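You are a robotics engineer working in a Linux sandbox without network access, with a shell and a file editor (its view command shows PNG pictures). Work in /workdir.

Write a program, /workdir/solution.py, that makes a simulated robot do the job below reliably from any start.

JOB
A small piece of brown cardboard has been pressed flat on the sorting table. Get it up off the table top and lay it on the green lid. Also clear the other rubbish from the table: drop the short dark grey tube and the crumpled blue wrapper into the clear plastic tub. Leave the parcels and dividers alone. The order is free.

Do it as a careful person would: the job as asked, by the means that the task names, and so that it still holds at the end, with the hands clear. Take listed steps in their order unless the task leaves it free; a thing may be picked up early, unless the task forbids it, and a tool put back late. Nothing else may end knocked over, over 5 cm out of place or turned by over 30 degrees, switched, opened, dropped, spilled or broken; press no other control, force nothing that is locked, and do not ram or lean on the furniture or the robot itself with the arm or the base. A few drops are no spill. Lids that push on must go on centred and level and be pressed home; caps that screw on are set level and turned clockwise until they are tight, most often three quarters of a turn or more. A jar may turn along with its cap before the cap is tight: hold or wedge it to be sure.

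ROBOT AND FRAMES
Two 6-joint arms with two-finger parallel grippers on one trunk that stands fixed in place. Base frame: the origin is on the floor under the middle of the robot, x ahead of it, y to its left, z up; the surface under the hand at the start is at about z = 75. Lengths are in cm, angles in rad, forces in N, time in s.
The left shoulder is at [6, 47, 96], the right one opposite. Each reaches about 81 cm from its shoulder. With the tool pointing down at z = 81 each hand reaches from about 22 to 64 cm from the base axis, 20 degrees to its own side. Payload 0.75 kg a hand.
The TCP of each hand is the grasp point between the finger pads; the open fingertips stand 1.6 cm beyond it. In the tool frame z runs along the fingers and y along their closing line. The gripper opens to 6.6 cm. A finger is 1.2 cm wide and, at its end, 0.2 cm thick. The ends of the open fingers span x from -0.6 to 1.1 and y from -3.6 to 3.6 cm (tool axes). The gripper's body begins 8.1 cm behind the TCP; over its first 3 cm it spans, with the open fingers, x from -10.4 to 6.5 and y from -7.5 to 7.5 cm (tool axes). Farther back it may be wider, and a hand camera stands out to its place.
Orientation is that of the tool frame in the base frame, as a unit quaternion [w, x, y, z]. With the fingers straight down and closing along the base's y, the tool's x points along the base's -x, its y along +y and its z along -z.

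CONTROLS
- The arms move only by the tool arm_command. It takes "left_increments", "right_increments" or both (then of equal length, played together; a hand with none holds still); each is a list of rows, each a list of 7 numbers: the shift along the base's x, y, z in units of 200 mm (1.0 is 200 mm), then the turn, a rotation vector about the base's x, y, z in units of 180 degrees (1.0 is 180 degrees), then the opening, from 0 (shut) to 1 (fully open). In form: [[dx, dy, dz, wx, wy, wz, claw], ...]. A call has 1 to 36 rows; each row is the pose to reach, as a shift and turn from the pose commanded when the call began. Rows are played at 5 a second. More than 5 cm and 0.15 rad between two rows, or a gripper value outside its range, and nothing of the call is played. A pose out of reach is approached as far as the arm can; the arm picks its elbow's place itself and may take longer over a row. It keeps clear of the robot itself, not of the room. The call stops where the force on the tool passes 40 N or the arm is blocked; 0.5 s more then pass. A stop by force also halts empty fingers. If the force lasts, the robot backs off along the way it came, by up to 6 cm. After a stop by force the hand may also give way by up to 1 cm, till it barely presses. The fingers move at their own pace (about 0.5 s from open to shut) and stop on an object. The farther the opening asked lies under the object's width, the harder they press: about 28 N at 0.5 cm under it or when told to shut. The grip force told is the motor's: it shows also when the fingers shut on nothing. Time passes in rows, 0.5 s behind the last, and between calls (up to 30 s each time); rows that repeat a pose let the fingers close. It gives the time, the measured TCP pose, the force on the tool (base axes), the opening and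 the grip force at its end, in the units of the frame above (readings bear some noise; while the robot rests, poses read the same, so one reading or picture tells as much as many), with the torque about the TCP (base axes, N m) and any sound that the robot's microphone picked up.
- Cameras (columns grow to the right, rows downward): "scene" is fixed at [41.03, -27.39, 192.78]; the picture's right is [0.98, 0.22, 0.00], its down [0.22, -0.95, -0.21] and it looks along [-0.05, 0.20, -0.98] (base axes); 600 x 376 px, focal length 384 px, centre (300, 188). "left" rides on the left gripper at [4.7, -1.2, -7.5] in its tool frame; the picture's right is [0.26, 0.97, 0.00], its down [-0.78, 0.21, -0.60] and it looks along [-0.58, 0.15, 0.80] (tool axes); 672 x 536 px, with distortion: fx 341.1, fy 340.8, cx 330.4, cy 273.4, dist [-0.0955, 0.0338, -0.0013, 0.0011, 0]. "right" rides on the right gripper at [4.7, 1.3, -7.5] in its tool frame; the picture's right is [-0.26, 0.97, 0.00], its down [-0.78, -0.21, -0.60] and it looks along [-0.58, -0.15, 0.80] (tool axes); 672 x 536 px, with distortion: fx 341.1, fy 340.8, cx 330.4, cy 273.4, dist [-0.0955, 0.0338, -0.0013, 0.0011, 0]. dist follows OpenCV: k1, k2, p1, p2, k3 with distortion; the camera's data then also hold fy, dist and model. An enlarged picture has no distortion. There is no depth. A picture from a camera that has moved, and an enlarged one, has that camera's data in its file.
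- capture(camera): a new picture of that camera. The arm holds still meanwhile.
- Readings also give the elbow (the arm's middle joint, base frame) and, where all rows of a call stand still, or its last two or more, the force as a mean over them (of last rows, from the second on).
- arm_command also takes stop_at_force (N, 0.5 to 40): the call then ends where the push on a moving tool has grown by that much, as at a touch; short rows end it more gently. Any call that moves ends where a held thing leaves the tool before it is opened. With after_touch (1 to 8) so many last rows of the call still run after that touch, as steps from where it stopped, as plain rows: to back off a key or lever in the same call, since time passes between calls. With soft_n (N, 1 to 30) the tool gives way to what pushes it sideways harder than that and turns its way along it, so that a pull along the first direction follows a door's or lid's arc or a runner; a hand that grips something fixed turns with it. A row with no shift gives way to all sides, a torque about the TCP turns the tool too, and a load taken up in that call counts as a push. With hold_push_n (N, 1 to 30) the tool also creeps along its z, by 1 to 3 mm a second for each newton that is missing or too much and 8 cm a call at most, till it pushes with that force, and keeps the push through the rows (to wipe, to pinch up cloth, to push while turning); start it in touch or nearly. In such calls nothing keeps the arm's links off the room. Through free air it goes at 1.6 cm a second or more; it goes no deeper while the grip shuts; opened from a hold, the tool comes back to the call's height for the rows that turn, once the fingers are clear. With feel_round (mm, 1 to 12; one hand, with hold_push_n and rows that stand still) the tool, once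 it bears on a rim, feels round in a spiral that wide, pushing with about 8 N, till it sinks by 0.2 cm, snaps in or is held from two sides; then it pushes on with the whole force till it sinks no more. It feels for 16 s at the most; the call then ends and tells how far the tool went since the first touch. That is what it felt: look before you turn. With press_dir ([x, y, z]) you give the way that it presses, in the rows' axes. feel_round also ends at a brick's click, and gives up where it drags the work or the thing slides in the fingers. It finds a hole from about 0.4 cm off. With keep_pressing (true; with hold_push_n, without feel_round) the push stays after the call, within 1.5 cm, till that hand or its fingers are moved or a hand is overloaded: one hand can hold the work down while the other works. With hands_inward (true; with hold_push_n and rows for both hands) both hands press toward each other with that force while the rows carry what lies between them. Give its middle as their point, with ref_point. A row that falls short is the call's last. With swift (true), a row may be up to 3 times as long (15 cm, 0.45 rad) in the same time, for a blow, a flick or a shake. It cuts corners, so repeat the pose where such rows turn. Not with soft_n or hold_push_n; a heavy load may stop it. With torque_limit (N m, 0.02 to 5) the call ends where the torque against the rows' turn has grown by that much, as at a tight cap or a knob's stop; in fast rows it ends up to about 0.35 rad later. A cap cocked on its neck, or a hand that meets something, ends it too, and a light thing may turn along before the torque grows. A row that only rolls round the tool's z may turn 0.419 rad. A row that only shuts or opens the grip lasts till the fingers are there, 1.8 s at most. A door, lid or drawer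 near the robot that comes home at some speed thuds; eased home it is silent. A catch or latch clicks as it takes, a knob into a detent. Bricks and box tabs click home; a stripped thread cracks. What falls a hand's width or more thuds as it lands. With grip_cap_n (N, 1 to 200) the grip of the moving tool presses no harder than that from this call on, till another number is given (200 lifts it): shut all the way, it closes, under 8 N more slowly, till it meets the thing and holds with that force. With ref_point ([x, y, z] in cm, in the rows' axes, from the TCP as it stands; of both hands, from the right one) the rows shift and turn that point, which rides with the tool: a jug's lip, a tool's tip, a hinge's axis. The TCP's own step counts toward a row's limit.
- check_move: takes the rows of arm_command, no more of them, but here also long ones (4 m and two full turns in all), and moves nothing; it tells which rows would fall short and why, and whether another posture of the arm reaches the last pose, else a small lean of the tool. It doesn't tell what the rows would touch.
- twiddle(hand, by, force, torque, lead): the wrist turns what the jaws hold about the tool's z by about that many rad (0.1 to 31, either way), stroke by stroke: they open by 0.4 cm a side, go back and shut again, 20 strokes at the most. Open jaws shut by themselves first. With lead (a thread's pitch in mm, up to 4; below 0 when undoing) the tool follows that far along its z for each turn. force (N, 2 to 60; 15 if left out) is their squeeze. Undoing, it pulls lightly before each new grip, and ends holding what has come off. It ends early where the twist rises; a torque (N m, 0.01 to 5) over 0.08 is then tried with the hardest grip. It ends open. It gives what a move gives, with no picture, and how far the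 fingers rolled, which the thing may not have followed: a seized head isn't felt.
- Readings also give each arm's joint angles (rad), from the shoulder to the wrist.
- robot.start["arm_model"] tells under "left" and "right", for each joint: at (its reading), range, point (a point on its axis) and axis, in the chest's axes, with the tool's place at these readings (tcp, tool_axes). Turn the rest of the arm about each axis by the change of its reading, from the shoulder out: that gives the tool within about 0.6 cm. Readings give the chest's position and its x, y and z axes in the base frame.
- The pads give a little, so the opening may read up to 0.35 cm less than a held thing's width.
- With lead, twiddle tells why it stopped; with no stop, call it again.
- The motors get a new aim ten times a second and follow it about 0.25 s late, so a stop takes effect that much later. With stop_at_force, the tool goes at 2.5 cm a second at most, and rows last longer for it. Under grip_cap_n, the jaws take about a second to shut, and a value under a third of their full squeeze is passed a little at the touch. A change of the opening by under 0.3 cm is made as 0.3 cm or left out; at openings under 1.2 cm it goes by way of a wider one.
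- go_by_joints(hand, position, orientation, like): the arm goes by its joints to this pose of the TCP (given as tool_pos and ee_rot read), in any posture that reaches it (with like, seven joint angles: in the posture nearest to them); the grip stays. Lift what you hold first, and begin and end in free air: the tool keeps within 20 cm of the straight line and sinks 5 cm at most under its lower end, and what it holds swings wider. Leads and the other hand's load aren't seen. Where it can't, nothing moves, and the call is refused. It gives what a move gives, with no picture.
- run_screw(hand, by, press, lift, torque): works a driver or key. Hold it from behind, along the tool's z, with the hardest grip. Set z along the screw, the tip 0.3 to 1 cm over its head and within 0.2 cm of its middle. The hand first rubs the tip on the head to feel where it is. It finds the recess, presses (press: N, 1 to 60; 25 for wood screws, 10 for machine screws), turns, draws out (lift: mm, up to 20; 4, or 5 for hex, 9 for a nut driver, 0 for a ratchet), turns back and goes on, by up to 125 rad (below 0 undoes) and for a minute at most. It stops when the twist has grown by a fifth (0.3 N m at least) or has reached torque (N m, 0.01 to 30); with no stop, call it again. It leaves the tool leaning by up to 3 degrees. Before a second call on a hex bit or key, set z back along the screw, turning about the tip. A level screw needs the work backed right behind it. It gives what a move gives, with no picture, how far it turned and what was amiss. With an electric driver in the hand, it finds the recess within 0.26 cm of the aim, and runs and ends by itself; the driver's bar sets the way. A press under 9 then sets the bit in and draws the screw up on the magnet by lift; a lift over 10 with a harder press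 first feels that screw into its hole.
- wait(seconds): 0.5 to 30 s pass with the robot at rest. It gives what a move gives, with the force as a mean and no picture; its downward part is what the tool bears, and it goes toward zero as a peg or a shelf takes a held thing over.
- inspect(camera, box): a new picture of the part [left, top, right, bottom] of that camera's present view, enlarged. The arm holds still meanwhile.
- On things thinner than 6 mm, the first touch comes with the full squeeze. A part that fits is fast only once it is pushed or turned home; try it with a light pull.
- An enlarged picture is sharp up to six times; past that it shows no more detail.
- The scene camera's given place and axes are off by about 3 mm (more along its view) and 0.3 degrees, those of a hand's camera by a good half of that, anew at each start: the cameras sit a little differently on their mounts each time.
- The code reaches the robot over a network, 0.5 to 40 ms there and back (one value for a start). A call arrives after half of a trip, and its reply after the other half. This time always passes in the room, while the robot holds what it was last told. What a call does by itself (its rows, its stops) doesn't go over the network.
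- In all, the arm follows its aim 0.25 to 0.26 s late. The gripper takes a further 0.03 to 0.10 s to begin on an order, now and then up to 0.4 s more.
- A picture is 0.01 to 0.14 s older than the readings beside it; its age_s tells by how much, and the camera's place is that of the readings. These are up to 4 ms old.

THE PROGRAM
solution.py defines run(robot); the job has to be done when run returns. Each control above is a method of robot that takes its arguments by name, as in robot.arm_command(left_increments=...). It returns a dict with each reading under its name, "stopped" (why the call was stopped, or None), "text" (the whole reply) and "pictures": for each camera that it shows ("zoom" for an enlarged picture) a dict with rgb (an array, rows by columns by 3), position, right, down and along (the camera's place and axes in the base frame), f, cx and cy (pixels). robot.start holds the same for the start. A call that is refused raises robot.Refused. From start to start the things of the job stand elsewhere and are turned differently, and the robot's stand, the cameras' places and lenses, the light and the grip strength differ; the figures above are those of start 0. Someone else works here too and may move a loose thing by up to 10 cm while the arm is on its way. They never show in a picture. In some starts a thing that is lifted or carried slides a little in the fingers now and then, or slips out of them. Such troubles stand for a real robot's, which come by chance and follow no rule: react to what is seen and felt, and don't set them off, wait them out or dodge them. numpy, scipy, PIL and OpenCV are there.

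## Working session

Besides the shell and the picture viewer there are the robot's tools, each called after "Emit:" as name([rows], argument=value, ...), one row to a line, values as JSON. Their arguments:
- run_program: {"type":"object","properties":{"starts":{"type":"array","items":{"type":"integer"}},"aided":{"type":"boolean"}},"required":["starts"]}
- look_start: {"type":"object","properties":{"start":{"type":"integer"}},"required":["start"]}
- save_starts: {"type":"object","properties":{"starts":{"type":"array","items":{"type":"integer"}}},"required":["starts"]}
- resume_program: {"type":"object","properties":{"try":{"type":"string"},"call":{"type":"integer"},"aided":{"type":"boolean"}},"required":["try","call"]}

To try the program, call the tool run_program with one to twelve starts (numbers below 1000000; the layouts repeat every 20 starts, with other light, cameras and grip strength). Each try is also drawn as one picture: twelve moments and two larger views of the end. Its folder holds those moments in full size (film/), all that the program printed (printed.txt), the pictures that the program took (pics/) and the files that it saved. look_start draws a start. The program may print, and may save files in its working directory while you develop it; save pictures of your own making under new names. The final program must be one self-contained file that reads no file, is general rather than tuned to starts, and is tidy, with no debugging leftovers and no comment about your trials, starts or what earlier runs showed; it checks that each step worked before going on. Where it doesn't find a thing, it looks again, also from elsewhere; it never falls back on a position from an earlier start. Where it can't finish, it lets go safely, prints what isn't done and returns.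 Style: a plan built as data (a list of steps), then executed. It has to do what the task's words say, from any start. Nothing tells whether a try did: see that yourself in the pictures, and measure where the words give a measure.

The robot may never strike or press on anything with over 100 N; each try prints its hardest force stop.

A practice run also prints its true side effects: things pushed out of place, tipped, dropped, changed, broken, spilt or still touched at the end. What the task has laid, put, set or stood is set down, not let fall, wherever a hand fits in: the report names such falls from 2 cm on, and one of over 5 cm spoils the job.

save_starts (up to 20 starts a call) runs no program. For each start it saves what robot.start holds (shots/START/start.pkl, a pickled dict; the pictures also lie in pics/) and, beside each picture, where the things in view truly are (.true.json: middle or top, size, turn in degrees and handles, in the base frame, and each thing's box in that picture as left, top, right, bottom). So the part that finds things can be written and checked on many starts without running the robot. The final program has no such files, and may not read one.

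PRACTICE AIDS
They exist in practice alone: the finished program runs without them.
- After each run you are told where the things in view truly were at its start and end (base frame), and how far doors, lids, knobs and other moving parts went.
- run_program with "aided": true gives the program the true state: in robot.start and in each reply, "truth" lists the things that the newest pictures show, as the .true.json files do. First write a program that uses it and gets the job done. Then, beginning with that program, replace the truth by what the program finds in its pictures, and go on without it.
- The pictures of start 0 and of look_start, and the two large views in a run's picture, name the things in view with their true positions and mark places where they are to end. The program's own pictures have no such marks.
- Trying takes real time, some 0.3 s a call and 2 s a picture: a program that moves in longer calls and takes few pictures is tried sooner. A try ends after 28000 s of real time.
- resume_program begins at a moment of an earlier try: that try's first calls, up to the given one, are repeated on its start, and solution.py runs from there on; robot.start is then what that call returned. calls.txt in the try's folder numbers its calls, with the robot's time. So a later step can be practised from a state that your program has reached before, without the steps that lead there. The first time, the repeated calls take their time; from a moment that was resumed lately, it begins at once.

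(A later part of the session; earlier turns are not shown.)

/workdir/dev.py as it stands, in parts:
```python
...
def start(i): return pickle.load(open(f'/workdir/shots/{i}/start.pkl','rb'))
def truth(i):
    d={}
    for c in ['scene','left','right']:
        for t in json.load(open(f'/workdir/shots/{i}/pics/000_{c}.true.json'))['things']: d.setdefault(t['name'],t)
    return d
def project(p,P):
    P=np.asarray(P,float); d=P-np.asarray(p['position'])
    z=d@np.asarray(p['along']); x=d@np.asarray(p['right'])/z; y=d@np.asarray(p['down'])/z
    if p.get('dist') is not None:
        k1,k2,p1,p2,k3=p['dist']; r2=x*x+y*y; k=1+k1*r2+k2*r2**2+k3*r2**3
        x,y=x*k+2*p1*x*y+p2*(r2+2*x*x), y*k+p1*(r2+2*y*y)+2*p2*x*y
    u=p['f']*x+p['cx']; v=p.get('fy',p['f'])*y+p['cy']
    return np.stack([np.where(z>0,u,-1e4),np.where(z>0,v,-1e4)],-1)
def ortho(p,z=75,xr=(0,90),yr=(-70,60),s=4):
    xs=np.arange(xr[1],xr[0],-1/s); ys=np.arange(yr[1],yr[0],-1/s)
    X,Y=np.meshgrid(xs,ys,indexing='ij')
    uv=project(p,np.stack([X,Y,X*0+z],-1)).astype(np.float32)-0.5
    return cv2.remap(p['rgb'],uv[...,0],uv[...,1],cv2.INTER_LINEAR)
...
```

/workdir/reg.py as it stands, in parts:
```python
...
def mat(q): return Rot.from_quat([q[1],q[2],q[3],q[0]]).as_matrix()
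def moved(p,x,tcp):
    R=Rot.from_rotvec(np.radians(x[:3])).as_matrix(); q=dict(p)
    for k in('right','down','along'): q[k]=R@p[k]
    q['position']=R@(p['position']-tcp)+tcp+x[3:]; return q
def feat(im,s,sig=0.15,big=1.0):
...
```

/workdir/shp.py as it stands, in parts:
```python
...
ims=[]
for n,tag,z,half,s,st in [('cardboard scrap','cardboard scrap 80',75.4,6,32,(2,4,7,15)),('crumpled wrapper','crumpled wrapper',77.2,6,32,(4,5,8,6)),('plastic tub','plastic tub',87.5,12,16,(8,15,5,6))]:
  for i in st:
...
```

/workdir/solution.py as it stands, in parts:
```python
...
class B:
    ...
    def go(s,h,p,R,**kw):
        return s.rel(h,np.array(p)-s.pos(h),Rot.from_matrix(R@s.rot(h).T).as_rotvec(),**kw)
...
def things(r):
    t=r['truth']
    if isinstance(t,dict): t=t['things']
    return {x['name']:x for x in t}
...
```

View /workdir/v/a.png

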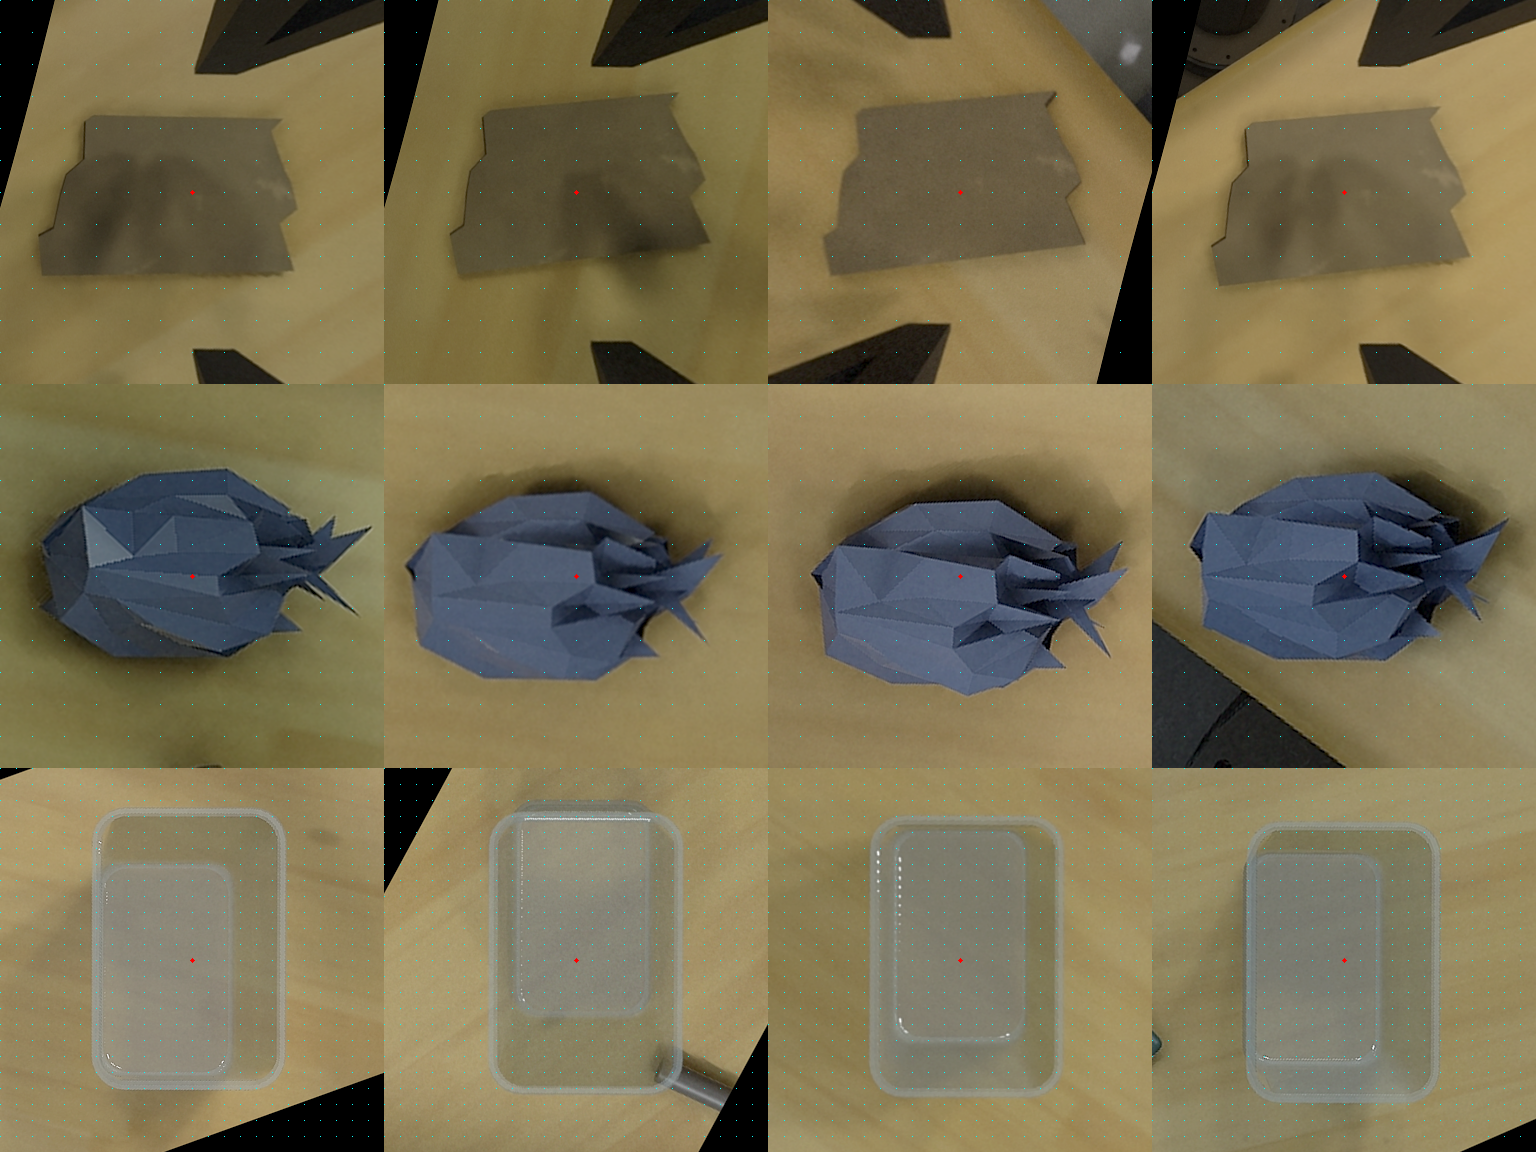

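```bash
cd /workdir; mkdir -p src; cat > src/a_head.py <<'E'
"""Lay the cardboard on the green lid; drop the tube and the wrapper into the tub.

Lengths are in cm and angles in rad, in the robot's base frame.
"""
from dataclasses import dataclass, replace
from itertools import product

import cv2
import numpy as np
from scipy.optimize import minimize
from scipy.spatial.transform import Rotation

TABLE = 75.0
UP = np.array([0.0, 0.0, 1.0])
DEG = np.pi / 180

# Length, width and height of each thing.
SIZE = {
    "cardboard": (7.0, 4.9, 0.4),
    "tube": (5.7, 1.7, 1.7),
    "wrapper": (8.4, 5.8, 4.5),
    "lid": (35.2, 27.2, 1.7),
    "tub": (17.5, 12.0, 12.5),
}
TUB_FLOOR = (14.7, 9.2)
TUB_CORNER = 2.2


# ---------------------------------------------------------------- geometry

def turn(vector):
    return Rotation.from_rotvec(vector).as_matrix()


def turn_between(start, end):
    return Rotation.from_matrix(end @ start.T).as_rotvec()


def heading(angle):
    return np.array([np.cos(angle), np.sin(angle), 0.0])


def wrap(angle, period=2 * np.pi):
    return (angle + period / 2) % period - period / 2


def ramp(value, zero, one):
    return np.clip((value - zero) / (one - zero), 0, 1)


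def at_height(point, z):
    return np.array([point[0], point[1], z], float)


def apart(a, b):
    return float(np.hypot(a[0] - b[0], a[1] - b[1]))


@dataclass
class Thing:
    """A thing as it was seen: its middle and the heading of its long side."""
    name: str
    middle: np.ndarray
    yaw: float

    def points(self, along, across, z):
        along, across = (v[..., None] for v in np.broadcast_arrays(along, across))
        return (at_height(self.middle, z) + along * heading(self.yaw)
                + across * heading(self.yaw + np.pi / 2))

    def outside(self, points):
        """How far points lie outside the outline seen from above; below 0 inside."""
        corner = {"tub": TUB_CORNER, "wrapper": 2.0}.get(self.name, 0.0)
        local = ((points - self.middle) @ turn(UP * self.yaw))[..., :2]
        over = np.abs(local) - np.array(SIZE[self.name][:2]) / 2 + corner
        return np.linalg.norm(np.maximum(over, 0), axis=-1) + np.minimum(over.max(-1), 0) - corner

    def clearance(self, points):
        """The least distance of the points from the thing, taken as solid."""
        aside = self.outside(points)
        above = points[..., 2] - TABLE - SIZE[self.name][2]
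        both = np.hypot(aside, above)
        return np.where((aside > 0) & (above > 0), both, np.maximum(aside, above)).min(-1)
E
cat > src/b_vision.py <<'E'


# ------------------------------------------------------------------ seeing

class View:
    """A picture as three logarithmic shades (blue, green, light), less those of the wood."""

    def __init__(self, picture, wood=None):
        self.picture = picture
        self.eye = np.asarray(picture["position"], float)
        smooth = cv2.GaussianBlur(np.asarray(picture["rgb"], np.float32), (0, 0), 0.8)
        red, green, blue = cv2.split(np.log(smooth + 2))
        light = (red + green) / 2
        shades = np.dstack([blue - light, green - red, light])
        self.wood = self.wood_of(shades) if wood is None else wood
        self.shades = (shades - self.wood).astype(np.float32)

    @staticmethod
    def wood_of(shades):
        flat = shades.reshape(-1, 3)
        bright = flat[(flat[:, 2] >= np.percentile(flat[:, 2], 55)) & (flat[:, 1] > -0.8)]
        return np.median(bright[bright[:, 0] < np.percentile(bright[:, 0], 8) + 0.25], axis=0)

    def project(self, points):
        pic, rays = self.picture, points - self.eye
        depth = np.maximum(rays @ pic["along"], 1e-3)
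        x, y = (np.clip(rays @ pic[axis] / depth, -3, 3) for axis in ("right", "down"))
        if pic.get("dist") is not None:
            k1, k2, p1, p2, k3 = pic["dist"]
            r2 = x * x + y * y
            radial = 1 + r2 * (k1 + r2 * (k2 + r2 * k3))
            x, y = (x * radial + 2 * p1 * x * y + p2 * (r2 + 2 * x * x),
                    y * radial + 2 * p2 * x * y + p1 * (r2 + 2 * y * y))
        return np.stack([pic["f"] * x + pic["cx"], pic.get("fy", pic["f"]) * y + pic["cy"]], -1)

    def sample(self, points):
        """The three shades at a grid of points; what is out of view counts as bare wood."""
        pixels = self.project(points).astype(np.float32) - 0.5
        return cv2.split(cv2.remap(self.shades, pixels, None, cv2.INTER_LINEAR))

    def shows(self, points):
        pixels = self.project(points)
        return bool(((pixels > 0) & (pixels < self.shades.shape[1::-1])).all())


class Patch:
    """A view redrawn from above on a level square: columns run along x, rows along y."""

    def __init__(self, view, middle, reach, z, step):
        ticks = np.arange(-reach, reach, step)
        self.step = step
        self.points = at_height(middle, z) + np.dstack(np.meshgrid(ticks, ticks, 0.0))
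        self.blue, self.green, self.light = view.sample(self.points)

    def disc(self, width):
        cells = int(width / self.step) | 1
        return cv2.getStructuringElement(cv2.MORPH_ELLIPSE, (cells, cells))

    def blobs(self, mask, gap, neck):
        """The points of each blob, largest first, with gaps filled and thin necks cut."""
        mask = cv2.morphologyEx(mask.astype(np.uint8), cv2.MORPH_CLOSE, self.disc(gap))
        mask = cv2.morphologyEx(mask, cv2.MORPH_OPEN, self.disc(neck))
        _, labels, stats, _ = cv2.connectedComponentsWithStats(mask)
        return [self.points[labels == 1 + i] for i in np.argsort(-stats[1:, cv2.CC_STAT_AREA])[:12]]

    def best_box(self, name, inside, around, border):
        """Where a box of the thing's size holds most of `inside` with least of `around` about it."""
        length, width, _ = SIZE[name]
        cells = int((np.hypot(length, width) / 2 + border) / self.step) + 1
        ticks = np.arange(-cells, cells + 1) * self.step
        grid = np.dstack(np.meshgrid(ticks, ticks, 0.0))
        best, found = -np.inf, None
        for yaw in np.arange(0, 180, 10) * DEG:
            out = Thing(name, np.zeros(3), yaw).outside(grid)
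            core, ring = out < -0.15, (out > 0.4 * border) & (out < border)
            score = (cv2.filter2D(np.float32(inside), -1, core / core.sum())
                     - cv2.filter2D(np.float32(around), -1, ring / ring.sum()))
            cell = np.unravel_index(score.argmax(), score.shape)
            if score[cell] > best:
                best, found = score[cell], Thing(name, self.points[cell], yaw)
        return best, found


def long_axis(points):
    axis = np.linalg.eigh(np.cov(points[:, :2].T))[1][:, 1]
    return float(np.arctan2(axis[1], axis[0]))


def find_lid(view, near, reach):
    length, width, height = SIZE["lid"]
    patch = Patch(view, near, reach + length * 0.7, TABLE + height, 0.3)
    green = (patch.green > 0.3) & (patch.green > 0.5 * patch.blue + 0.04)
    for blob in patch.blobs(green, 0.9, 2.4):
        (x, y), (a, b), angle = cv2.minAreaRect(np.float32(blob[:, :2]))
        filled = len(blob) * patch.step ** 2 / (length * width)
        if filled > 0.55 and abs(max(a, b) - length) < 5 and abs(min(a, b) - width) < 5:
            return Thing("lid", np.array([x, y, TABLE + height]), (angle + 90 * (a < b)) * DEG)
    return None


def tub_outline(view, tub):
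    """Points round the tub's silhouette, cast onto the level of its rim, and their normals."""
    rim = TABLE + SIZE["tub"][2]
    angles = (np.arange(24) + 0.5) * np.pi / 12
    rings = []
    for size, z in ((SIZE["tub"][:2], rim), (TUB_FLOOR, TABLE)):
        ring = tub.points(*(np.sign(wave) * (span / 2 - TUB_CORNER) + TUB_CORNER * wave
                            for wave, span in zip((np.cos(angles), np.sin(angles)), size)), z)
        rings.append(view.eye + (ring - view.eye) * (view.eye[2] - rim) / (view.eye[2] - z))
    rings = np.vstack(rings)
    order = cv2.convexHull(np.float32(rings[:, :2]), returnPoints=False).ravel()
    hull = rings[np.append(order, order[0])]
    run = np.append(0, np.cumsum(np.linalg.norm(np.diff(hull, axis=0), axis=1)))
    marks = np.linspace(0, run[-1], 120, endpoint=False)
    points = np.column_stack([np.interp(marks, run, column) for column in hull.T])
    normals = np.cross(np.roll(points, -1, 0) - np.roll(points, 1, 0), UP)
    return points, normals / np.linalg.norm(normals, axis=1, keepdims=True)


def find_tub(view, near, reach):
    rim = TABLE + SIZE["tub"][2]
    patch = Patch(view, near, reach + 14, rim, 0.4)
    milky = ramp(patch.blue, 0.1, 0.3) * ramp(patch.green, 0.3, 0.22) * ramp(patch.light, -0.8, -0.55)
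    score, rough = patch.best_box("tub", milky, ramp(patch.blue, 0.1, 0.3), 4.0)
    if score < 0.2:
        return None

    def misfit(guess, depth):
        points, normals = tub_outline(view, Thing("tub", at_height(guess, rim), guess[2] / 8))
        steps = np.array([-1, -0.6, -0.3, 0.3, 0.6, 1])[:, None, None] * depth
        blue = view.sample(points + steps * normals)[0]
        return -np.clip(blue[:3].mean(0) - blue[3:].mean(0), 0, 0.25).mean()

    def improve(guess, depth):
        simplex = guess + depth * np.vstack([np.zeros(3), np.eye(3)])
        return minimize(misfit, guess, (depth,), "Nelder-Mead",
                        options={"initial_simplex": simplex, "xatol": 0.05, "fatol": 0.002})

    starts = [np.append(rough.middle[:2], 8 * (rough.yaw + a * DEG)) for a in (0, -30, 30, 90)]
    fit = min((improve(improve(start, 1.8).x, 0.5) for start in starts), key=lambda f: f.fun)
    return Thing("tub", at_height(fit.x, rim), fit.x[2] / 8) if fit.fun < -0.1 else None


def find_wrapper(view, near, reach):
    length, width, height = SIZE["wrapper"]
    patch = Patch(view, near, reach + length, TABLE + height / 2, 0.08 if reach < 15 else 0.2)
    blue = (patch.blue > 0.7) & (patch.blue - patch.green > 0.53) & (patch.light > -2.0)
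    for blob in patch.blobs(blue, 1.2, 2.6):
        if 0.4 < len(blob) * patch.step ** 2 / (length * width) < 1.4:
            wrapper = Thing("wrapper", blob.mean(0), long_axis(blob))
            across = heading(wrapper.yaw + np.pi / 2)
            sides = np.percentile((blob - wrapper.middle) @ across, [0.5, 99.5])
            return replace(wrapper, middle=wrapper.middle + across * sides.mean())
    return None


def find_tube(view, near, reach):
    length, _, height = SIZE["tube"]
    patch = Patch(view, near, reach + length, TABLE + height / 2, 0.1 if reach < 15 else 0.2)
    dull = ramp(patch.blue - 0.4 * patch.light, 0.3, 0.6) * ramp(patch.light, -0.1, -0.4)
    grey = dull * ramp(patch.green, 0.38, 0.28) * ramp(patch.blue, 0.95, 0.8)
    score, tube = patch.best_box("tube", grey, dull, 1.4)
    if score < 0.45:
        return None
    blob = patch.points[(grey > 0.5) & (tube.outside(patch.points) < 0.5)]
    return Thing("tube", blob.mean(0), long_axis(blob))


def brownness(blue, green, light):
    return (ramp(blue - 0.25 * light, 0.08, 0.2) * ramp(light, -0.2, -0.4)
            * ramp(blue, 0.45, 0.32) * ramp(green, 0.22, 0.12))


def find_cardboard(view, near, reach, floor=TABLE):
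    length, width, height = SIZE["cardboard"]
    top = floor + height
    patch = Patch(view, near, reach + length, top, 0.15 if reach < 15 else 0.25)
    brown = brownness(patch.blue, patch.green, patch.light)
    score, rough = patch.best_box("cardboard", brown, brown, 1.6)
    if score < 0.35:
        return None

    # The two straight sides give the heading and the middle line.
    step = 0.04
    across, along = np.arange(-4.2, 4.2, step), np.linspace(-2.6, 2.6, 40)[:, None]
    fitting = np.abs(across - across[:, None] - width) < 0.45
    best, card = -np.inf, rough
    for yaw in rough.yaw + np.arange(-30, 30.1, 1.0) * DEG:
        trial = replace(rough, yaw=yaw)
        blue, green, light = view.sample(trial.points(along, across, top))
        tone = (blue - 0.5 * light) * ramp(blue, 0.5, 0.35) * ramp(green, 0.25, 0.15)
        slope = np.gradient(cv2.GaussianBlur(tone, (0, 0), 2), step, axis=1)
        edge = np.tanh(slope).mean(0)
        pairs = np.where(fitting, edge[:, None] - edge, -np.inf)
        if pairs.max() > best:
            sides = across[list(np.unravel_index(pairs.argmax(), pairs.shape))]
            best, card = pairs.max(), replace(trial, middle=trial.points(0.0, sides.mean(), top))
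    if best < 0.5:
        return None
    along = np.arange(-5, 5.01, 0.1)
    area = brownness(*view.sample(card.points(along, np.linspace(-2.2, 2.2, 30)[:, None], top)))
    shift = np.average(along, weights=(area > 0.5).sum(0) + 1e-6)
    return replace(card, middle=card.points(np.clip(shift, -0.6, 0.6), 0.0, top))


FINDERS = {"cardboard": find_cardboard, "tube": find_tube, "wrapper": find_wrapper,
           "lid": find_lid, "tub": find_tub}
E
cat src/a_head.py src/b_vision.py > vis.py
cat > t_vis.py <<'E'
import time,glob,sys
from dev import *
import vis as V
np.set_printoptions(precision=2,suppress=True,linewidth=220)
N={'cardboard':'cardboard scrap','tube':'spent roll core','wrapper':'crumpled wrapper','lid':'storage bin lid','tub':'plastic tub'}
def err(f,t):
    if f is None: return 'NONE'.ljust(17)
    y=t['yaw']+(0 if f.name in('cardboard','wrapper') else 90)
    d=(f.middle-t['centre'])@V.turn(V.UP*np.radians(y))
    return '%5.2f %5.2f %5.1f'%(d[0],d[1],(np.degrees(f.yaw)-y+90)%180-90)
if __name__=='__main__':
  for i in (1,2,3,4,5,6,7,8,9,11,13,15):
    LL=pickle.load(open(f'runs/007_start{i}/log.pkl','rb')); L={l['tag']:l for l in LL}; T=truth(i)
    wood={c:V.View(p).wood for c,p in start(i)['pictures'].items()}
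    v=V.View(L['ref']['pic'],wood['scene']); t0=time.time()
    print(i,'wide',' | '.join(err(V.FINDERS[n](v,np.array([45,0,75.]),48),T[N[n]]) for n in N),'%.1f'%(time.time()-t0))
    print(i,'zoom',' | '.join(err(V.FINDERS[n](V.View(L[N[n]]['pic'],wood['scene']),np.array(T[N[n]]['centre']),5),T[N[n]]) for n in N))
    for n in ('cardboard','wrapper','tube'):
        o=[]
        for l in LL:
            if l['cam'] in('left','right') and l['tag'].startswith(N[n]):
                t=[t for t in l['truth'] if t['name']==N[n]]
                o.append(err(V.FINDERS[n](V.View(l['pic'],wood[l['cam']]),np.array(l['read'][l['cam']+'_tool_pos']),10),t[0]) if t else '-')
        print('  ',n[:4],' | '.join(o),end='\n' if n!='wrapper' else '')
E
python3 t_vis.py
```

```text
1 wide NONE              |  0.38  0.26  -0.2 | -0.77 -0.17   7.7 | -0.04 -0.46  -0.3 |  0.27  0.67  -0.4 1.0
1 zoom -0.09  0.41   5.0 |  0.46  0.18   0.5 | -0.92 -0.19   5.7 | -0.01 -0.46  -0.3 |  0.21  0.46  -0.7
   card -1.15  0.49   7.0 | -0.92  0.29   7.0 | -0.65  0.06   7.0 | -0.48 -0.08   7.0 | -0.41 -0.13   7.0
   wrap  0.36 15.95 -55.5 | -0.36 -0.19   8.7 | -0.54 -0.40   7.4   tube -0.32  0.02   5.1 |  0.05  0.17   5.5 |  0.41  0.18   5.6
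2 wide NONE              |  0.05  0.72  -2.2 | -0.30  0.24   9.2 | -0.27 -0.02   0.8 | -0.42 -0.71  -1.0 1.0
2 zoom -0.08  0.54   5.0 | -0.15  0.62  -0.5 | -0.36  0.07   9.2 | -0.21 -0.04   0.8 | -0.20 -0.57   0.5
   card -0.69  0.54   1.0 | -0.68  0.30   1.0 | -0.60  0.02   0.0 | -0.59 -0.10   0.0 | -0.64 -0.15   0.0
   wrap -3.36 17.98 -33.4 | -0.33 -0.27   5.6 | -0.33 -0.11   4.0   tube  0.75  0.18   1.7 |  0.54  0.16   1.5 |  0.39  0.09   1.0
3 wide NONE              | -0.27 -0.17   0.5 | -0.97  0.24   9.9 | -0.45 -0.28   0.3 | -0.03 -0.33  -0.8 1.0
3 zoom  0.22  0.32   5.0 | -0.19 -0.25  -0.3 | -1.07  0.19   8.0 | -0.47 -0.27   0.2 | -0.04 -0.49  -0.8
   card -0.01  1.60   4.0 | -0.02  1.29   5.0 |  0.08  0.85   5.0 |  0.08  0.59   5.0 |  0.09  0.53   5.0
   wrap -1.66 -0.67   4.7 | -1.26 -0.12   3.1 | -1.09  0.25   2.0   tube  1.18 -0.59  -0.9 |  0.54 -0.55  -1.8 |  0.19 -0.51  -1.6
4 wide -0.49  0.74   7.0 | -0.28  0.53   1.1 | 15.89 23.44  66.1 | -0.71  0.65   0.1 |  0.08 -0.59  -0.5 1.0
4 zoom -0.45  0.67   5.0 | -0.16  0.47   0.4 | -0.51  0.35   6.7 | -0.73  0.64   0.1 |  0.27 -0.57  -0.4
   card  0.64 -0.35   6.0 |  0.40 -0.15   6.0 |  0.26  0.17   6.0 |  0.12  0.36   6.0 |  0.06  0.41   6.0
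   wrap -3.97 17.12 -11.4 | -1.21  0.11   4.6 | -1.10  0.11   3.1   tube -0.15 -0.63   0.4 | -0.12 -0.48   0.7 | -0.14 -0.40   0.2
5 wide -1.08  0.53   4.0 | -0.11  0.54  -0.1 | -1.02 -0.34   5.7 | -0.36 -0.61   0.3 |  0.24 -0.50  -0.4 1.0
5 zoom -0.68  0.54   4.0 | -0.15  0.51  -0.2 | -1.05 -0.36   7.6 | -0.33 -0.67   0.2 |  0.24 -0.44  -0.2
   card  1.24 -0.96   6.0 |  0.70 -0.62   7.0 |  0.25 -0.16   8.0 | -0.20  0.14   8.0 | -0.30  0.23   8.0
   wrap -2.13  1.25   4.2 | -1.80  0.99   2.7 | -1.52  0.75   1.9   tube  0.88  1.38  -1.3 |  0.57  0.95  -1.8 |  0.41  0.62  -2.1
6 wide  0.08  0.06   5.0 |  0.19 -0.08  -0.4 | -0.36  0.29   6.0 |  0.11 -0.03   0.1 | -0.11  0.01  -0.2 0.9
6 zoom  0.08  0.00   5.0 |  0.19 -0.07  -0.1 | -0.37  0.25   6.1 |  0.05  0.04   0.1 | -0.12  0.05  -0.1
   card -0.89  1.53   6.0 | -0.74  1.13   6.0 | -0.56  0.57   5.0 | 10.20 14.64  49.0 | -0.31  0.13   5.0
   wrap -1.38 -1.27   7.5 | -1.16 -0.70   7.3 | -0.97 -0.34   7.4   tube -1.19  0.04   3.1 | -0.57  0.16   3.7 | -0.13  0.24   4.1
7 wide  0.42 -0.18   2.0 | -0.03  0.40   0.8 | -0.89 -0.25  -1.1 |  0.45  0.03  -0.2 | -0.14 -0.51   0.4 0.9
7 zoom  0.38 -0.09   5.0 | -0.07  0.50  -0.5 | -0.80 -0.30   3.1 |  0.48  0.13  -0.3 | -0.08 -0.49   0.4
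   card  0.20  0.65   7.0 |  0.08  0.53   7.0 | -0.10  0.42   7.0 | -0.19  0.37   6.0 | -0.20  0.34   7.0
   wrap  0.04  0.63   5.5 | -0.11  0.47   5.1 | -0.21  0.34   4.2   tube  0.12 -0.91   0.4 |  0.11 -0.69   0.5 |  0.17 -0.51   0.6
8 wide -0.60  0.85   6.0 | -0.82  0.05   0.1 | -0.32 -0.62   3.9 |  0.66 -0.09   0.2 |  0.77  0.10  -0.1 0.8
8 zoom -0.55  0.79   4.0 | -0.84  0.09  -0.8 | -0.31 -0.61   6.0 |  0.74 -0.20   0.2 |  0.74  0.17   0.2
   card -0.92 -0.50   7.0 | -1.22 -0.49   7.0 | -0.75 -0.31   7.0 | -0.51 -0.27   7.0 | -0.52 -0.29   7.0
   wrap -0.77  0.53   2.6 | -0.74  0.25   1.1 | -0.75  0.07   0.6   tube  0.70 -0.20  -2.0 |  0.39 -0.09  -2.8 |  0.25 -0.07  -2.9
9 wide -0.69 -0.07   3.0 |  1.04  0.23  -1.8 | -0.76  0.62   3.1 |  0.36 -0.60  -0.4 |  0.88 -0.64   0.1 0.8
9 zoom -0.57  0.41   5.0 |  0.97  0.18   0.3 | -0.59  0.64   3.3 |  0.32 -0.58  -0.4 |  0.70 -0.64   0.7
   card -0.67 -1.05   5.0 | -0.49 -0.75   5.0 | -0.30 -0.36   4.0 | -15.87 -16.17  37.0 | -0.21 -0.03   4.0
   wrap  3.77 -18.47 -26.2 | -0.77  0.82   0.0 | -0.68  0.46  -0.9   tube  1.35  0.21  -3.5 |  0.83  0.02  -4.0 |  0.49 -0.10  -4.5
11 wide NONE              |  0.16  1.14  -1.3 | -0.13 -0.77  -0.3 | -0.15 -0.69  -0.3 |  1.31  0.01   0.6 0.8
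11 zoom -0.84 -0.28   5.0 |  0.22  1.15  -0.2 | -0.22 -0.73   1.2 | -0.13 -0.68  -0.2 |  1.05  0.15  -0.4
   card  0.23 -0.03   3.0 |  0.27  0.06   3.0 |  0.30  0.10   4.0 |  0.32  0.01   4.0 |  0.33  0.09   4.0
   wrap  0.18 -0.31   4.9 |  0.04 -0.35   4.4 | -0.12 -0.37   3.0   tube -0.28  0.49   0.7 | -0.05  0.48   0.7 |  0.08  0.42   0.9
13 wide NONE              |  0.10  0.36   0.7 | -0.53 -0.05   4.0 |  0.27  0.14  -0.3 |  0.39  0.01   0.5 0.8
13 zoom -0.12  0.10   5.0 |  0.04  0.29   0.1 | -0.47 -0.10   4.0 |  0.18  0.14  -0.2 |  0.25  0.04  -0.5
   card  0.22 -0.35   7.0 |  0.25 -0.12   7.0 |  0.20  0.11   7.0 |  0.70  0.16   8.0 |  0.62  0.16   7.0
   wrap -1.90 -0.73   2.5 | -1.66 -0.54   2.6 | -1.40 -0.36   3.0   tube -1.64 -0.39  -0.4 | -1.00 -0.26   0.3 | -0.57 -0.11   0.6
15 wide -0.82 -0.38   5.0 | -0.50 -1.01   0.1 |  0.26 -0.18   7.2 |  0.54 -0.55   0.1 |  0.32 -0.59  -0.3 0.8
15 zoom -0.84 -0.46   5.0 | -0.59 -0.70  -0.9 |  0.43 -0.13   6.2 |  0.48 -0.58   0.1 |  0.38 -0.61  -0.4
   card  0.24 -0.42   6.0 |  0.13 -0.30   6.0 |  0.03 -0.16   6.0 | -0.17 -0.05   6.0 | -0.17 -0.03   6.0
   wrap -0.12 -1.53   8.1 | -0.20 -1.14   7.1 | -0.24 -0.82   6.4   tube -1.13 -0.76   3.5 | -0.67 -0.53   4.4 | -0.31 -0.35   4.6
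```

```bash
cd /workdir; cat > t_tilt.py <<'E'
from reg import *
import vis as V
for i in (1,2,3,4,5,6,7,8,9,11,13,15):
    L={l['tag']:l for l in pickle.load(open(f'runs/007_start{i}/log.pkl','rb'))}; c=np.array(truth(i)['cardboard scrap']['centre'])
    wood=V.View(start(i)['pictures']['right']).wood
    A,B=L['cardboard scrap 98'],L['cardboard scrap 85']
    ta,tb=[np.array(l['read']['right_tool_pos']) for l in(A,B)]
    fa,fb=[V.find_cardboard(V.View(l['pic'],wood),c,5) for l in (A,B)]
    sl=(fa.middle-fb.middle)/(ta[2]-tb[2]); w=np.degrees([-sl[1],sl[0]])
    s=5; kw=dict(s=s,xr=(c[0]-10,c[0]+45),yr=(c[1]-35,c[1]+35))
    def res(x,sig):
        a,ma=feat(ortho(moved(A['pic'],np.r_[x[:2],0,0,0,0],ta),**kw),s,sig,sig*5)
        b,mb=feat(ortho(moved(B['pic'],np.r_[x[:2]+x[2:4],x[4:]],tb),**kw),s,sig,sig*5)
        return (a-b).ravel(),(ma*mb).ravel()
    x=np.r_[w,np.zeros(6)]
    for it in range(14):
        sig=0.5 if it<4 else 0.25
        r,m=res(x,sig); J=[]
        for k in range(8):
            d=np.zeros(8); d[k]=[.5,.5,.1,.1,.1,.05,.05,.05][k]
            r1,m1=res(x+d,sig); r2,m2=res(x-d,sig); m=m*m1*m2; J.append((r1-r2)/(2*d[k]))
        J=np.array(J).T[m>0]; r=r[m>0]; W=1/(1+(r/0.006)**2)
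        x-=np.linalg.solve(J.T@(J*W[:,None]),J.T@(r*W))*1.3
    R=mat(A['read']['right_ee_rot'])[:2,:2]
    print(i,'drift',w@R,'grain hi',x[:2]@R,'lo',(x[:2]+x[2:4])@R,x[4:],np.median(abs(r)).round(4))
E
python3 t_tilt.py
```

```text
1 drift [-1.85  2.15] grain hi [-1.66  2.24] lo [-1.52  2.34] [-0.14  0.03 -0.06 -0.  ] 0.0066
2 drift [ 2.33 -0.34] grain hi [ 2.73 -0.24] lo [ 1.89 -0.24] [ 0.48  0.13 -0.18  0.14] 0.0073
3 drift [-3.16  0.34] grain hi [-3.33  0.46] lo [-3.06 -0.05] [-0.48 -0.14 -0.03  0.03] 0.0105
4 drift [-2.21  1.7 ] grain hi [-2.15  1.89] lo [-2.08  1.6 ] [-0.3  -0.14 -0.02  0.21] 0.0143
5 drift [-3.51  3.54] grain hi [-3.82  4.09] lo [-3.64  3.55] [-1.1  -0.08 -0.03  0.07] 0.0108
6 drift [ 4.27 -1.44] grain hi [ 5.16 -1.45] lo [ 4.32 -0.92] [ 0.83  0.3   0.04 -0.06] 0.0077
7 drift [-0.94 -1.25] grain hi [-0.79 -1.48] lo [-0.97 -1.15] [ 0.33  0.06 -0.13 -0.05] 0.0206
8 drift [-0.77 -0.65] grain hi [-0.85 -0.68] lo [-0.62 -0.8 ] [-0.39 -0.08 -0.09 -0.03] 0.0099
9 drift [3.07 1.73] grain hi [3.44 1.83] lo [2.68 1.66] [ 0.59  0.04 -0.18  0.13] 0.0121
11 drift [-0.52 -0.35] grain hi [-0.19 -0.69] lo [-0.24 -0.74] [-0.04 -0.06 -0.08 -0.13] 0.0149
13 drift [-2.18  0.06] grain hi [-2.   -0.28] lo [-2.23 -0.21] [ 0.49 -0.06 -0.08 -0.06] 0.0111
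15 drift [-1.17  0.93] grain hi [-1.18  1.21] lo [-1.12  0.92] [-0.26 -0.07 -0.05  0.1 ] 0.0064/workdir/dev.py:20: RuntimeWarning: overflow encountered in cast
  uv=project(p,np.stack([X,Y,X*0+z],-1)).astype(np.float32)-0.5
```

```bash
cd /workdir; cat > src/a_head.py <<'E'
"""Drop the tube and the wrapper into the tub, and lay the cardboard on the green lid.

The scene camera finds the things, the hand's camera centres and levels the fingers, and
the table's height is felt. Lengths are in cm, angles in rad and forces in N, in the base frame.
"""
from collections import namedtuple
from itertools import product

import cv2
import numpy as np
from scipy.optimize import minimize
from scipy.spatial import ConvexHull
from scipy.spatial.transform import Rotation

DEG = np.pi / 180
UP = np.array([0.0, 0.0, 1.0])
TABLE = 75.0
WORK_MIDDLE, WORK_REACH = np.array([45.0, -6.0, TABLE]), 52.0

# Length, width and height of each thing, and the radius of its corners seen from above.
SIZE = {
    "cardboard": (7.0, 4.9, 0.4),
    "tube": (5.7, 1.7, 1.7),
    "wrapper": (8.4, 5.8, 4.5),
    "lid": (35.2, 27.2, 1.7),
    "tub": (17.5, 12.0, 12.5),
    "stand": (121.0, 34.4, 8.0),
}
CORNER = {"tub": 2.2, "wrapper": 2.0}
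TUB_FLOOR = (14.7, 9.2)
TUB_RIM = TABLE + SIZE["tub"][2]
LID_TOP = TABLE + SIZE["lid"][2]

# The cardboard is held just hard enough to bear its weight, so that it stays flat.
GRIP_FORCE = {"cardboard": 3.0, "tube": 8.0, "wrapper": 10.0}
FULL_OPENING = 6.6
TOOL_DOWN = np.diag([-1.0, 1.0, -1.0])
FINGERTIPS = np.array([0.4, 0.0, 1.6])
ATTEMPTS = 7


class Setback(Exception):
    """A step did not have the effect that it should have."""


# ---------------------------------------------------------------- geometry

def turn(vector):
    return Rotation.from_rotvec(vector).as_matrix()


def turn_between(start, end):
    return Rotation.from_matrix(end @ start.T).as_rotvec()


def heading(angle):
    return np.array([np.cos(angle), np.sin(angle), 0.0])


def bearing(vector):
    return float(np.arctan2(vector[1], vector[0]))


def wrap(angle, period=2 * np.pi):
    return (angle + period / 2) % period - period / 2


def ramp(value, zero, one):
    return np.clip((value - zero) / (one - zero), 0, 1)


def at_height(point, z):
    return np.array([point[0], point[1], z], float)


def apart(a, b):
    return float(np.hypot(a[0] - b[0], a[1] - b[1]))


class Pose(namedtuple("Pose", "place axes")):
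    """The TCP's place and, as columns, the tool's axes."""

    def shifted(self, shift):
        return Pose(self.place + shift, self.axes)

    def to_base(self, points):
        return self.place + points @ self.axes.T

    def to_tool(self, points):
        return (points - self.place) @ self.axes


class Thing(namedtuple("Thing", "name middle yaw floor", defaults=[TABLE])):
    """A thing's middle, the heading of its long side and the level that it rests on."""

    def points(self, along, across, z):
        along, across = (v[..., None] for v in np.broadcast_arrays(along, across))
        return (at_height(self.middle, z) + along * heading(self.yaw)
                + across * heading(self.yaw + np.pi / 2))

    def outline(self, z, size=None):
        angles = (np.arange(24) + 0.5) * np.pi / 12
        corner = CORNER.get(self.name, 0.0)
        waves = zip((np.cos(angles), np.sin(angles)), size or SIZE[self.name])
        return self.points(*(np.sign(w) * (span / 2 - corner) + corner * w for w, span in waves), z)

    def outside(self, points):
        """How far points lie outside the outline seen from above; below 0 inside."""
        corner = CORNER.get(self.name, 0.0)
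        sides = np.column_stack([heading(self.yaw), heading(self.yaw + np.pi / 2)])
        over = np.abs((points - self.middle) @ sides) - np.array(SIZE[self.name][:2]) / 2 + corner
        return np.linalg.norm(np.maximum(over, 0), axis=-1) + np.minimum(over.max(-1), 0) - corner

    def clearance(self, points):
        """The least distance of the points from the thing, taken as solid."""
        aside = self.outside(points)
        above = points[:, 2] - self.floor - SIZE[self.name][2]
        diagonal = (aside > 0) & (above > 0)
        return np.where(diagonal, np.hypot(aside, above), np.maximum(aside, above)).min()


ROBOT_STAND = Thing("stand", np.zeros(3), np.pi / 2)


def finger_points(opening, side):
    """Points on one finger, in the tool frame."""
    sections = ((1.6, -0.2, 1.0, 0.25), (0.0, -0.9, 1.4, 0.9), (-1.5, -1.5, 1.8, 1.6),
                (-3.5, -2.4, 2.4, 2.5), (-5.3, -3.1, 3.0, 2.8), (-6.8, -2.6, 2.6, 2.8))
    return np.array([(x, side * (opening / 2 + y), z) for z, low, high, thick in sections
                     for x in (low, (low + high) / 2, high) for y in (0, thick)])


def gripper_points(opening):
    """Points on the fingers, the rail, the cameras and the wrist, in the tool frame."""
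    rail = product((-3, 0, 3), np.linspace(-7.5, 7.5, 7), (-8.1, -10.8))
    camera = product((4.7, 6.5), (-2.5, 0, 2.5), (-7.5, -10))
    housing = [(x, y, z) for x, z in ((-5, -10), (-8, -8.8), (-10.4, -10), (-12.5, -12), (-10, -15))
               for y in (-2.6, 0, 2.6)]
    wrist = product((-3.5, 3.5), (-3.5, 3.5), (-14, -18, -22))
    return np.vstack([finger_points(opening, 1), finger_points(opening, -1),
                      [*rail, *camera, *housing, *wrist]])
E
cat > src/b_vision.py <<'E'


# ------------------------------------------------------------------ seeing

def shades_of(picture):
    """How blue, how green and how light each pixel is, on logarithmic scales."""
    smooth = cv2.GaussianBlur(np.asarray(picture["rgb"], np.float32), (0, 0), 0.8)
    red, green, blue = cv2.split(np.log(smooth + 2))
    light = (red + green) / 2
    return np.dstack([blue - light, green - red, light])


def wood_shades(picture):
    """The shades of the table top, the yellowest of the large bright surfaces."""
    flat = shades_of(picture).reshape(-1, 3)
    bright = flat[(flat[:, 2] >= np.percentile(flat[:, 2], 55)) & (flat[:, 1] > -0.8)]
    return np.median(bright[bright[:, 0] < np.percentile(bright[:, 0], 8) + 0.25], axis=0)


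class View:
    """A picture whose shades are reckoned from the wood's, which takes out the camera's cast."""

    def __init__(self, picture, wood, blinds=()):
        self.picture = picture
        self.eye = np.asarray(picture["position"], float)
        self.shades = np.float32(shades_of(picture) - wood)
        self.size = np.array(self.shades.shape[1::-1])
        for blind in blinds:
            cv2.fillConvexPoly(self.shades, cv2.convexHull(np.int32(self.project(blind))), (0, 0, 0))

    def project(self, points):
        pic, rays = self.picture, points - self.eye
        depth = np.maximum(rays @ pic["along"], 1e-3)
        x, y = (np.clip(rays @ pic[axis] / depth, -3, 3) for axis in ("right", "down"))
        if pic.get("dist") is not None:
            k1, k2, p1, p2, k3 = pic["dist"]
            r2 = np.minimum(x * x + y * y, 2.5)
            radial = 1 + r2 * (k1 + r2 * (k2 + r2 * k3))
            x, y = (x * radial + 2 * p1 * x * y + p2 * (r2 + 2 * x * x),
                    y * radial + 2 * p2 * x * y + p1 * (r2 + 2 * y * y))
        return np.stack([pic["f"] * x + pic["cx"], pic.get("fy", pic["f"]) * y + pic["cy"]], -1)

    def sample(self, points):
        """The three shades at a grid of points; what is out of view counts as bare wood."""
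        pixels = np.float32(self.project(points) - 0.5)
        return cv2.split(cv2.remap(self.shades, pixels, None, cv2.INTER_LINEAR))

    def shows(self, points):
        pixels = self.project(points)
        return ((pixels > 1) & (pixels < self.size - 1)).all(-1)


class Area(namedtuple("Area", "middle reach edges floor")):
    """Where to search: a disc at some level, cut off by the table's edges."""

    def holds(self, points):
        near = np.linalg.norm((points - self.middle)[..., :2], axis=-1) < self.reach
        return near & (inside_edges(self.edges, points) > -1)


def inside_edges(edges, points):
    return -(points[..., :2] @ edges[:, :2].T + edges[:, 2]).max(-1, initial=-np.inf)


class Patch:
    """An area of a view redrawn from above, at a height over its floor."""

    def __init__(self, view, area, border, height, step):
        ticks = np.arange(-area.reach - border, area.reach + border, step)
        self.area, self.step = area, step
        self.points = (at_height(area.middle, area.floor + height)
                       + np.dstack(np.meshgrid(ticks, ticks, 0.0)))
        self.blue, self.green, self.light = view.sample(self.points)

    def disc(self, width):
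        cells = int(width / self.step) | 1
        return cv2.getStructuringElement(cv2.MORPH_ELLIPSE, (cells, cells))

    def blobs(self, mask, gap, neck):
        """The points of each blob, largest first, with gaps filled and thin necks cut."""
        mask = cv2.morphologyEx(np.uint8(mask), cv2.MORPH_CLOSE, self.disc(gap))
        mask = cv2.morphologyEx(mask, cv2.MORPH_OPEN, self.disc(neck))
        _, labels, stats, _ = cv2.connectedComponentsWithStats(mask)
        order = 1 + np.argsort(-stats[1:, cv2.CC_STAT_AREA])
        blobs = (self.points[labels == label] for label in order[:30])
        return [blob for blob in blobs if self.area.holds(blob.mean(0))]

    def best_box(self, name, inside, around, border):
        """Where a box of the thing's size holds most of `inside`, with least of `around` about it."""
        cells = int((np.hypot(*SIZE[name][:2]) / 2 + border) / self.step) + 1
        ticks = np.arange(-cells, cells + 1) * self.step
        grid = np.dstack(np.meshgrid(ticks, ticks, 0.0))
        allowed = self.area.holds(self.points)
        best, found = -np.inf, None
        for yaw in np.arange(0, 180, 10) * DEG:
            out = Thing(name, np.zeros(3), yaw).outside(grid)
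            core, ring = out < -0.15, (out > 0.4 * border) & (out < border)
            score = allowed * (cv2.filter2D(np.float32(inside), -1, core / core.sum())
                               - cv2.filter2D(np.float32(around), -1, ring / ring.sum()))
            cell = np.unravel_index(score.argmax(), score.shape)
            if score[cell] > best:
                best, found = score[cell], Thing(name, self.points[cell], yaw, self.area.floor)
        return best, found


def long_axis(points):
    return bearing(np.linalg.eigh(np.cov(points[:, :2].T))[1][:, 1])


def find_table_edges(view):
    """The table's edges as rows (a, b, c), with a x + b y + c below 0 on the table."""
    everywhere = Area(WORK_MIDDLE, WORK_REACH, np.zeros((0, 3)), TABLE)
    patch = Patch(view, everywhere, 20, 0, 0.4)
    for blob in patch.blobs((patch.blue < 0.17) & (abs(patch.green) < 0.2)
                            & view.shows(patch.points), 0.4, 6):
        corners = cv2.boxPoints(cv2.minAreaRect(np.float32(blob[:, :2])))
        return ConvexHull(corners).equations
    return everywhere.edges


def find_lid(view, area):
    length, width, height = SIZE["lid"]
    patch = Patch(view, area, 0.7 * length, height, 0.3)
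    green = (patch.green > 0.3) & (patch.green > 0.5 * patch.blue + 0.04)
    for blob in patch.blobs(green, 0.9, 2.4):
        middle, (a, b), angle = cv2.minAreaRect(np.float32(blob[:, :2]))
        filled = len(blob) * patch.step ** 2 / (length * width)
        if filled > 0.45 and abs(max(a, b) - length) < 5 and abs(min(a, b) - width) < 5:
            return Thing("lid", at_height(middle, LID_TOP), (angle + 90 * (a < b)) * DEG)
    return None


def tub_contrast(view, tub, depth):
    """How much paler than the wood the view is just inside the silhouette that this tub would have."""
    rings = np.vstack([tub.outline(TUB_RIM), tub.outline(TABLE, TUB_FLOOR)])
    rings = view.eye + (rings - view.eye) * (view.eye[2] - TUB_RIM) / (view.eye[2] - rings[:, 2:])
    order = cv2.convexHull(np.float32(rings[:, :2]), returnPoints=False).ravel()
    hull = rings[np.append(order, order[0])]
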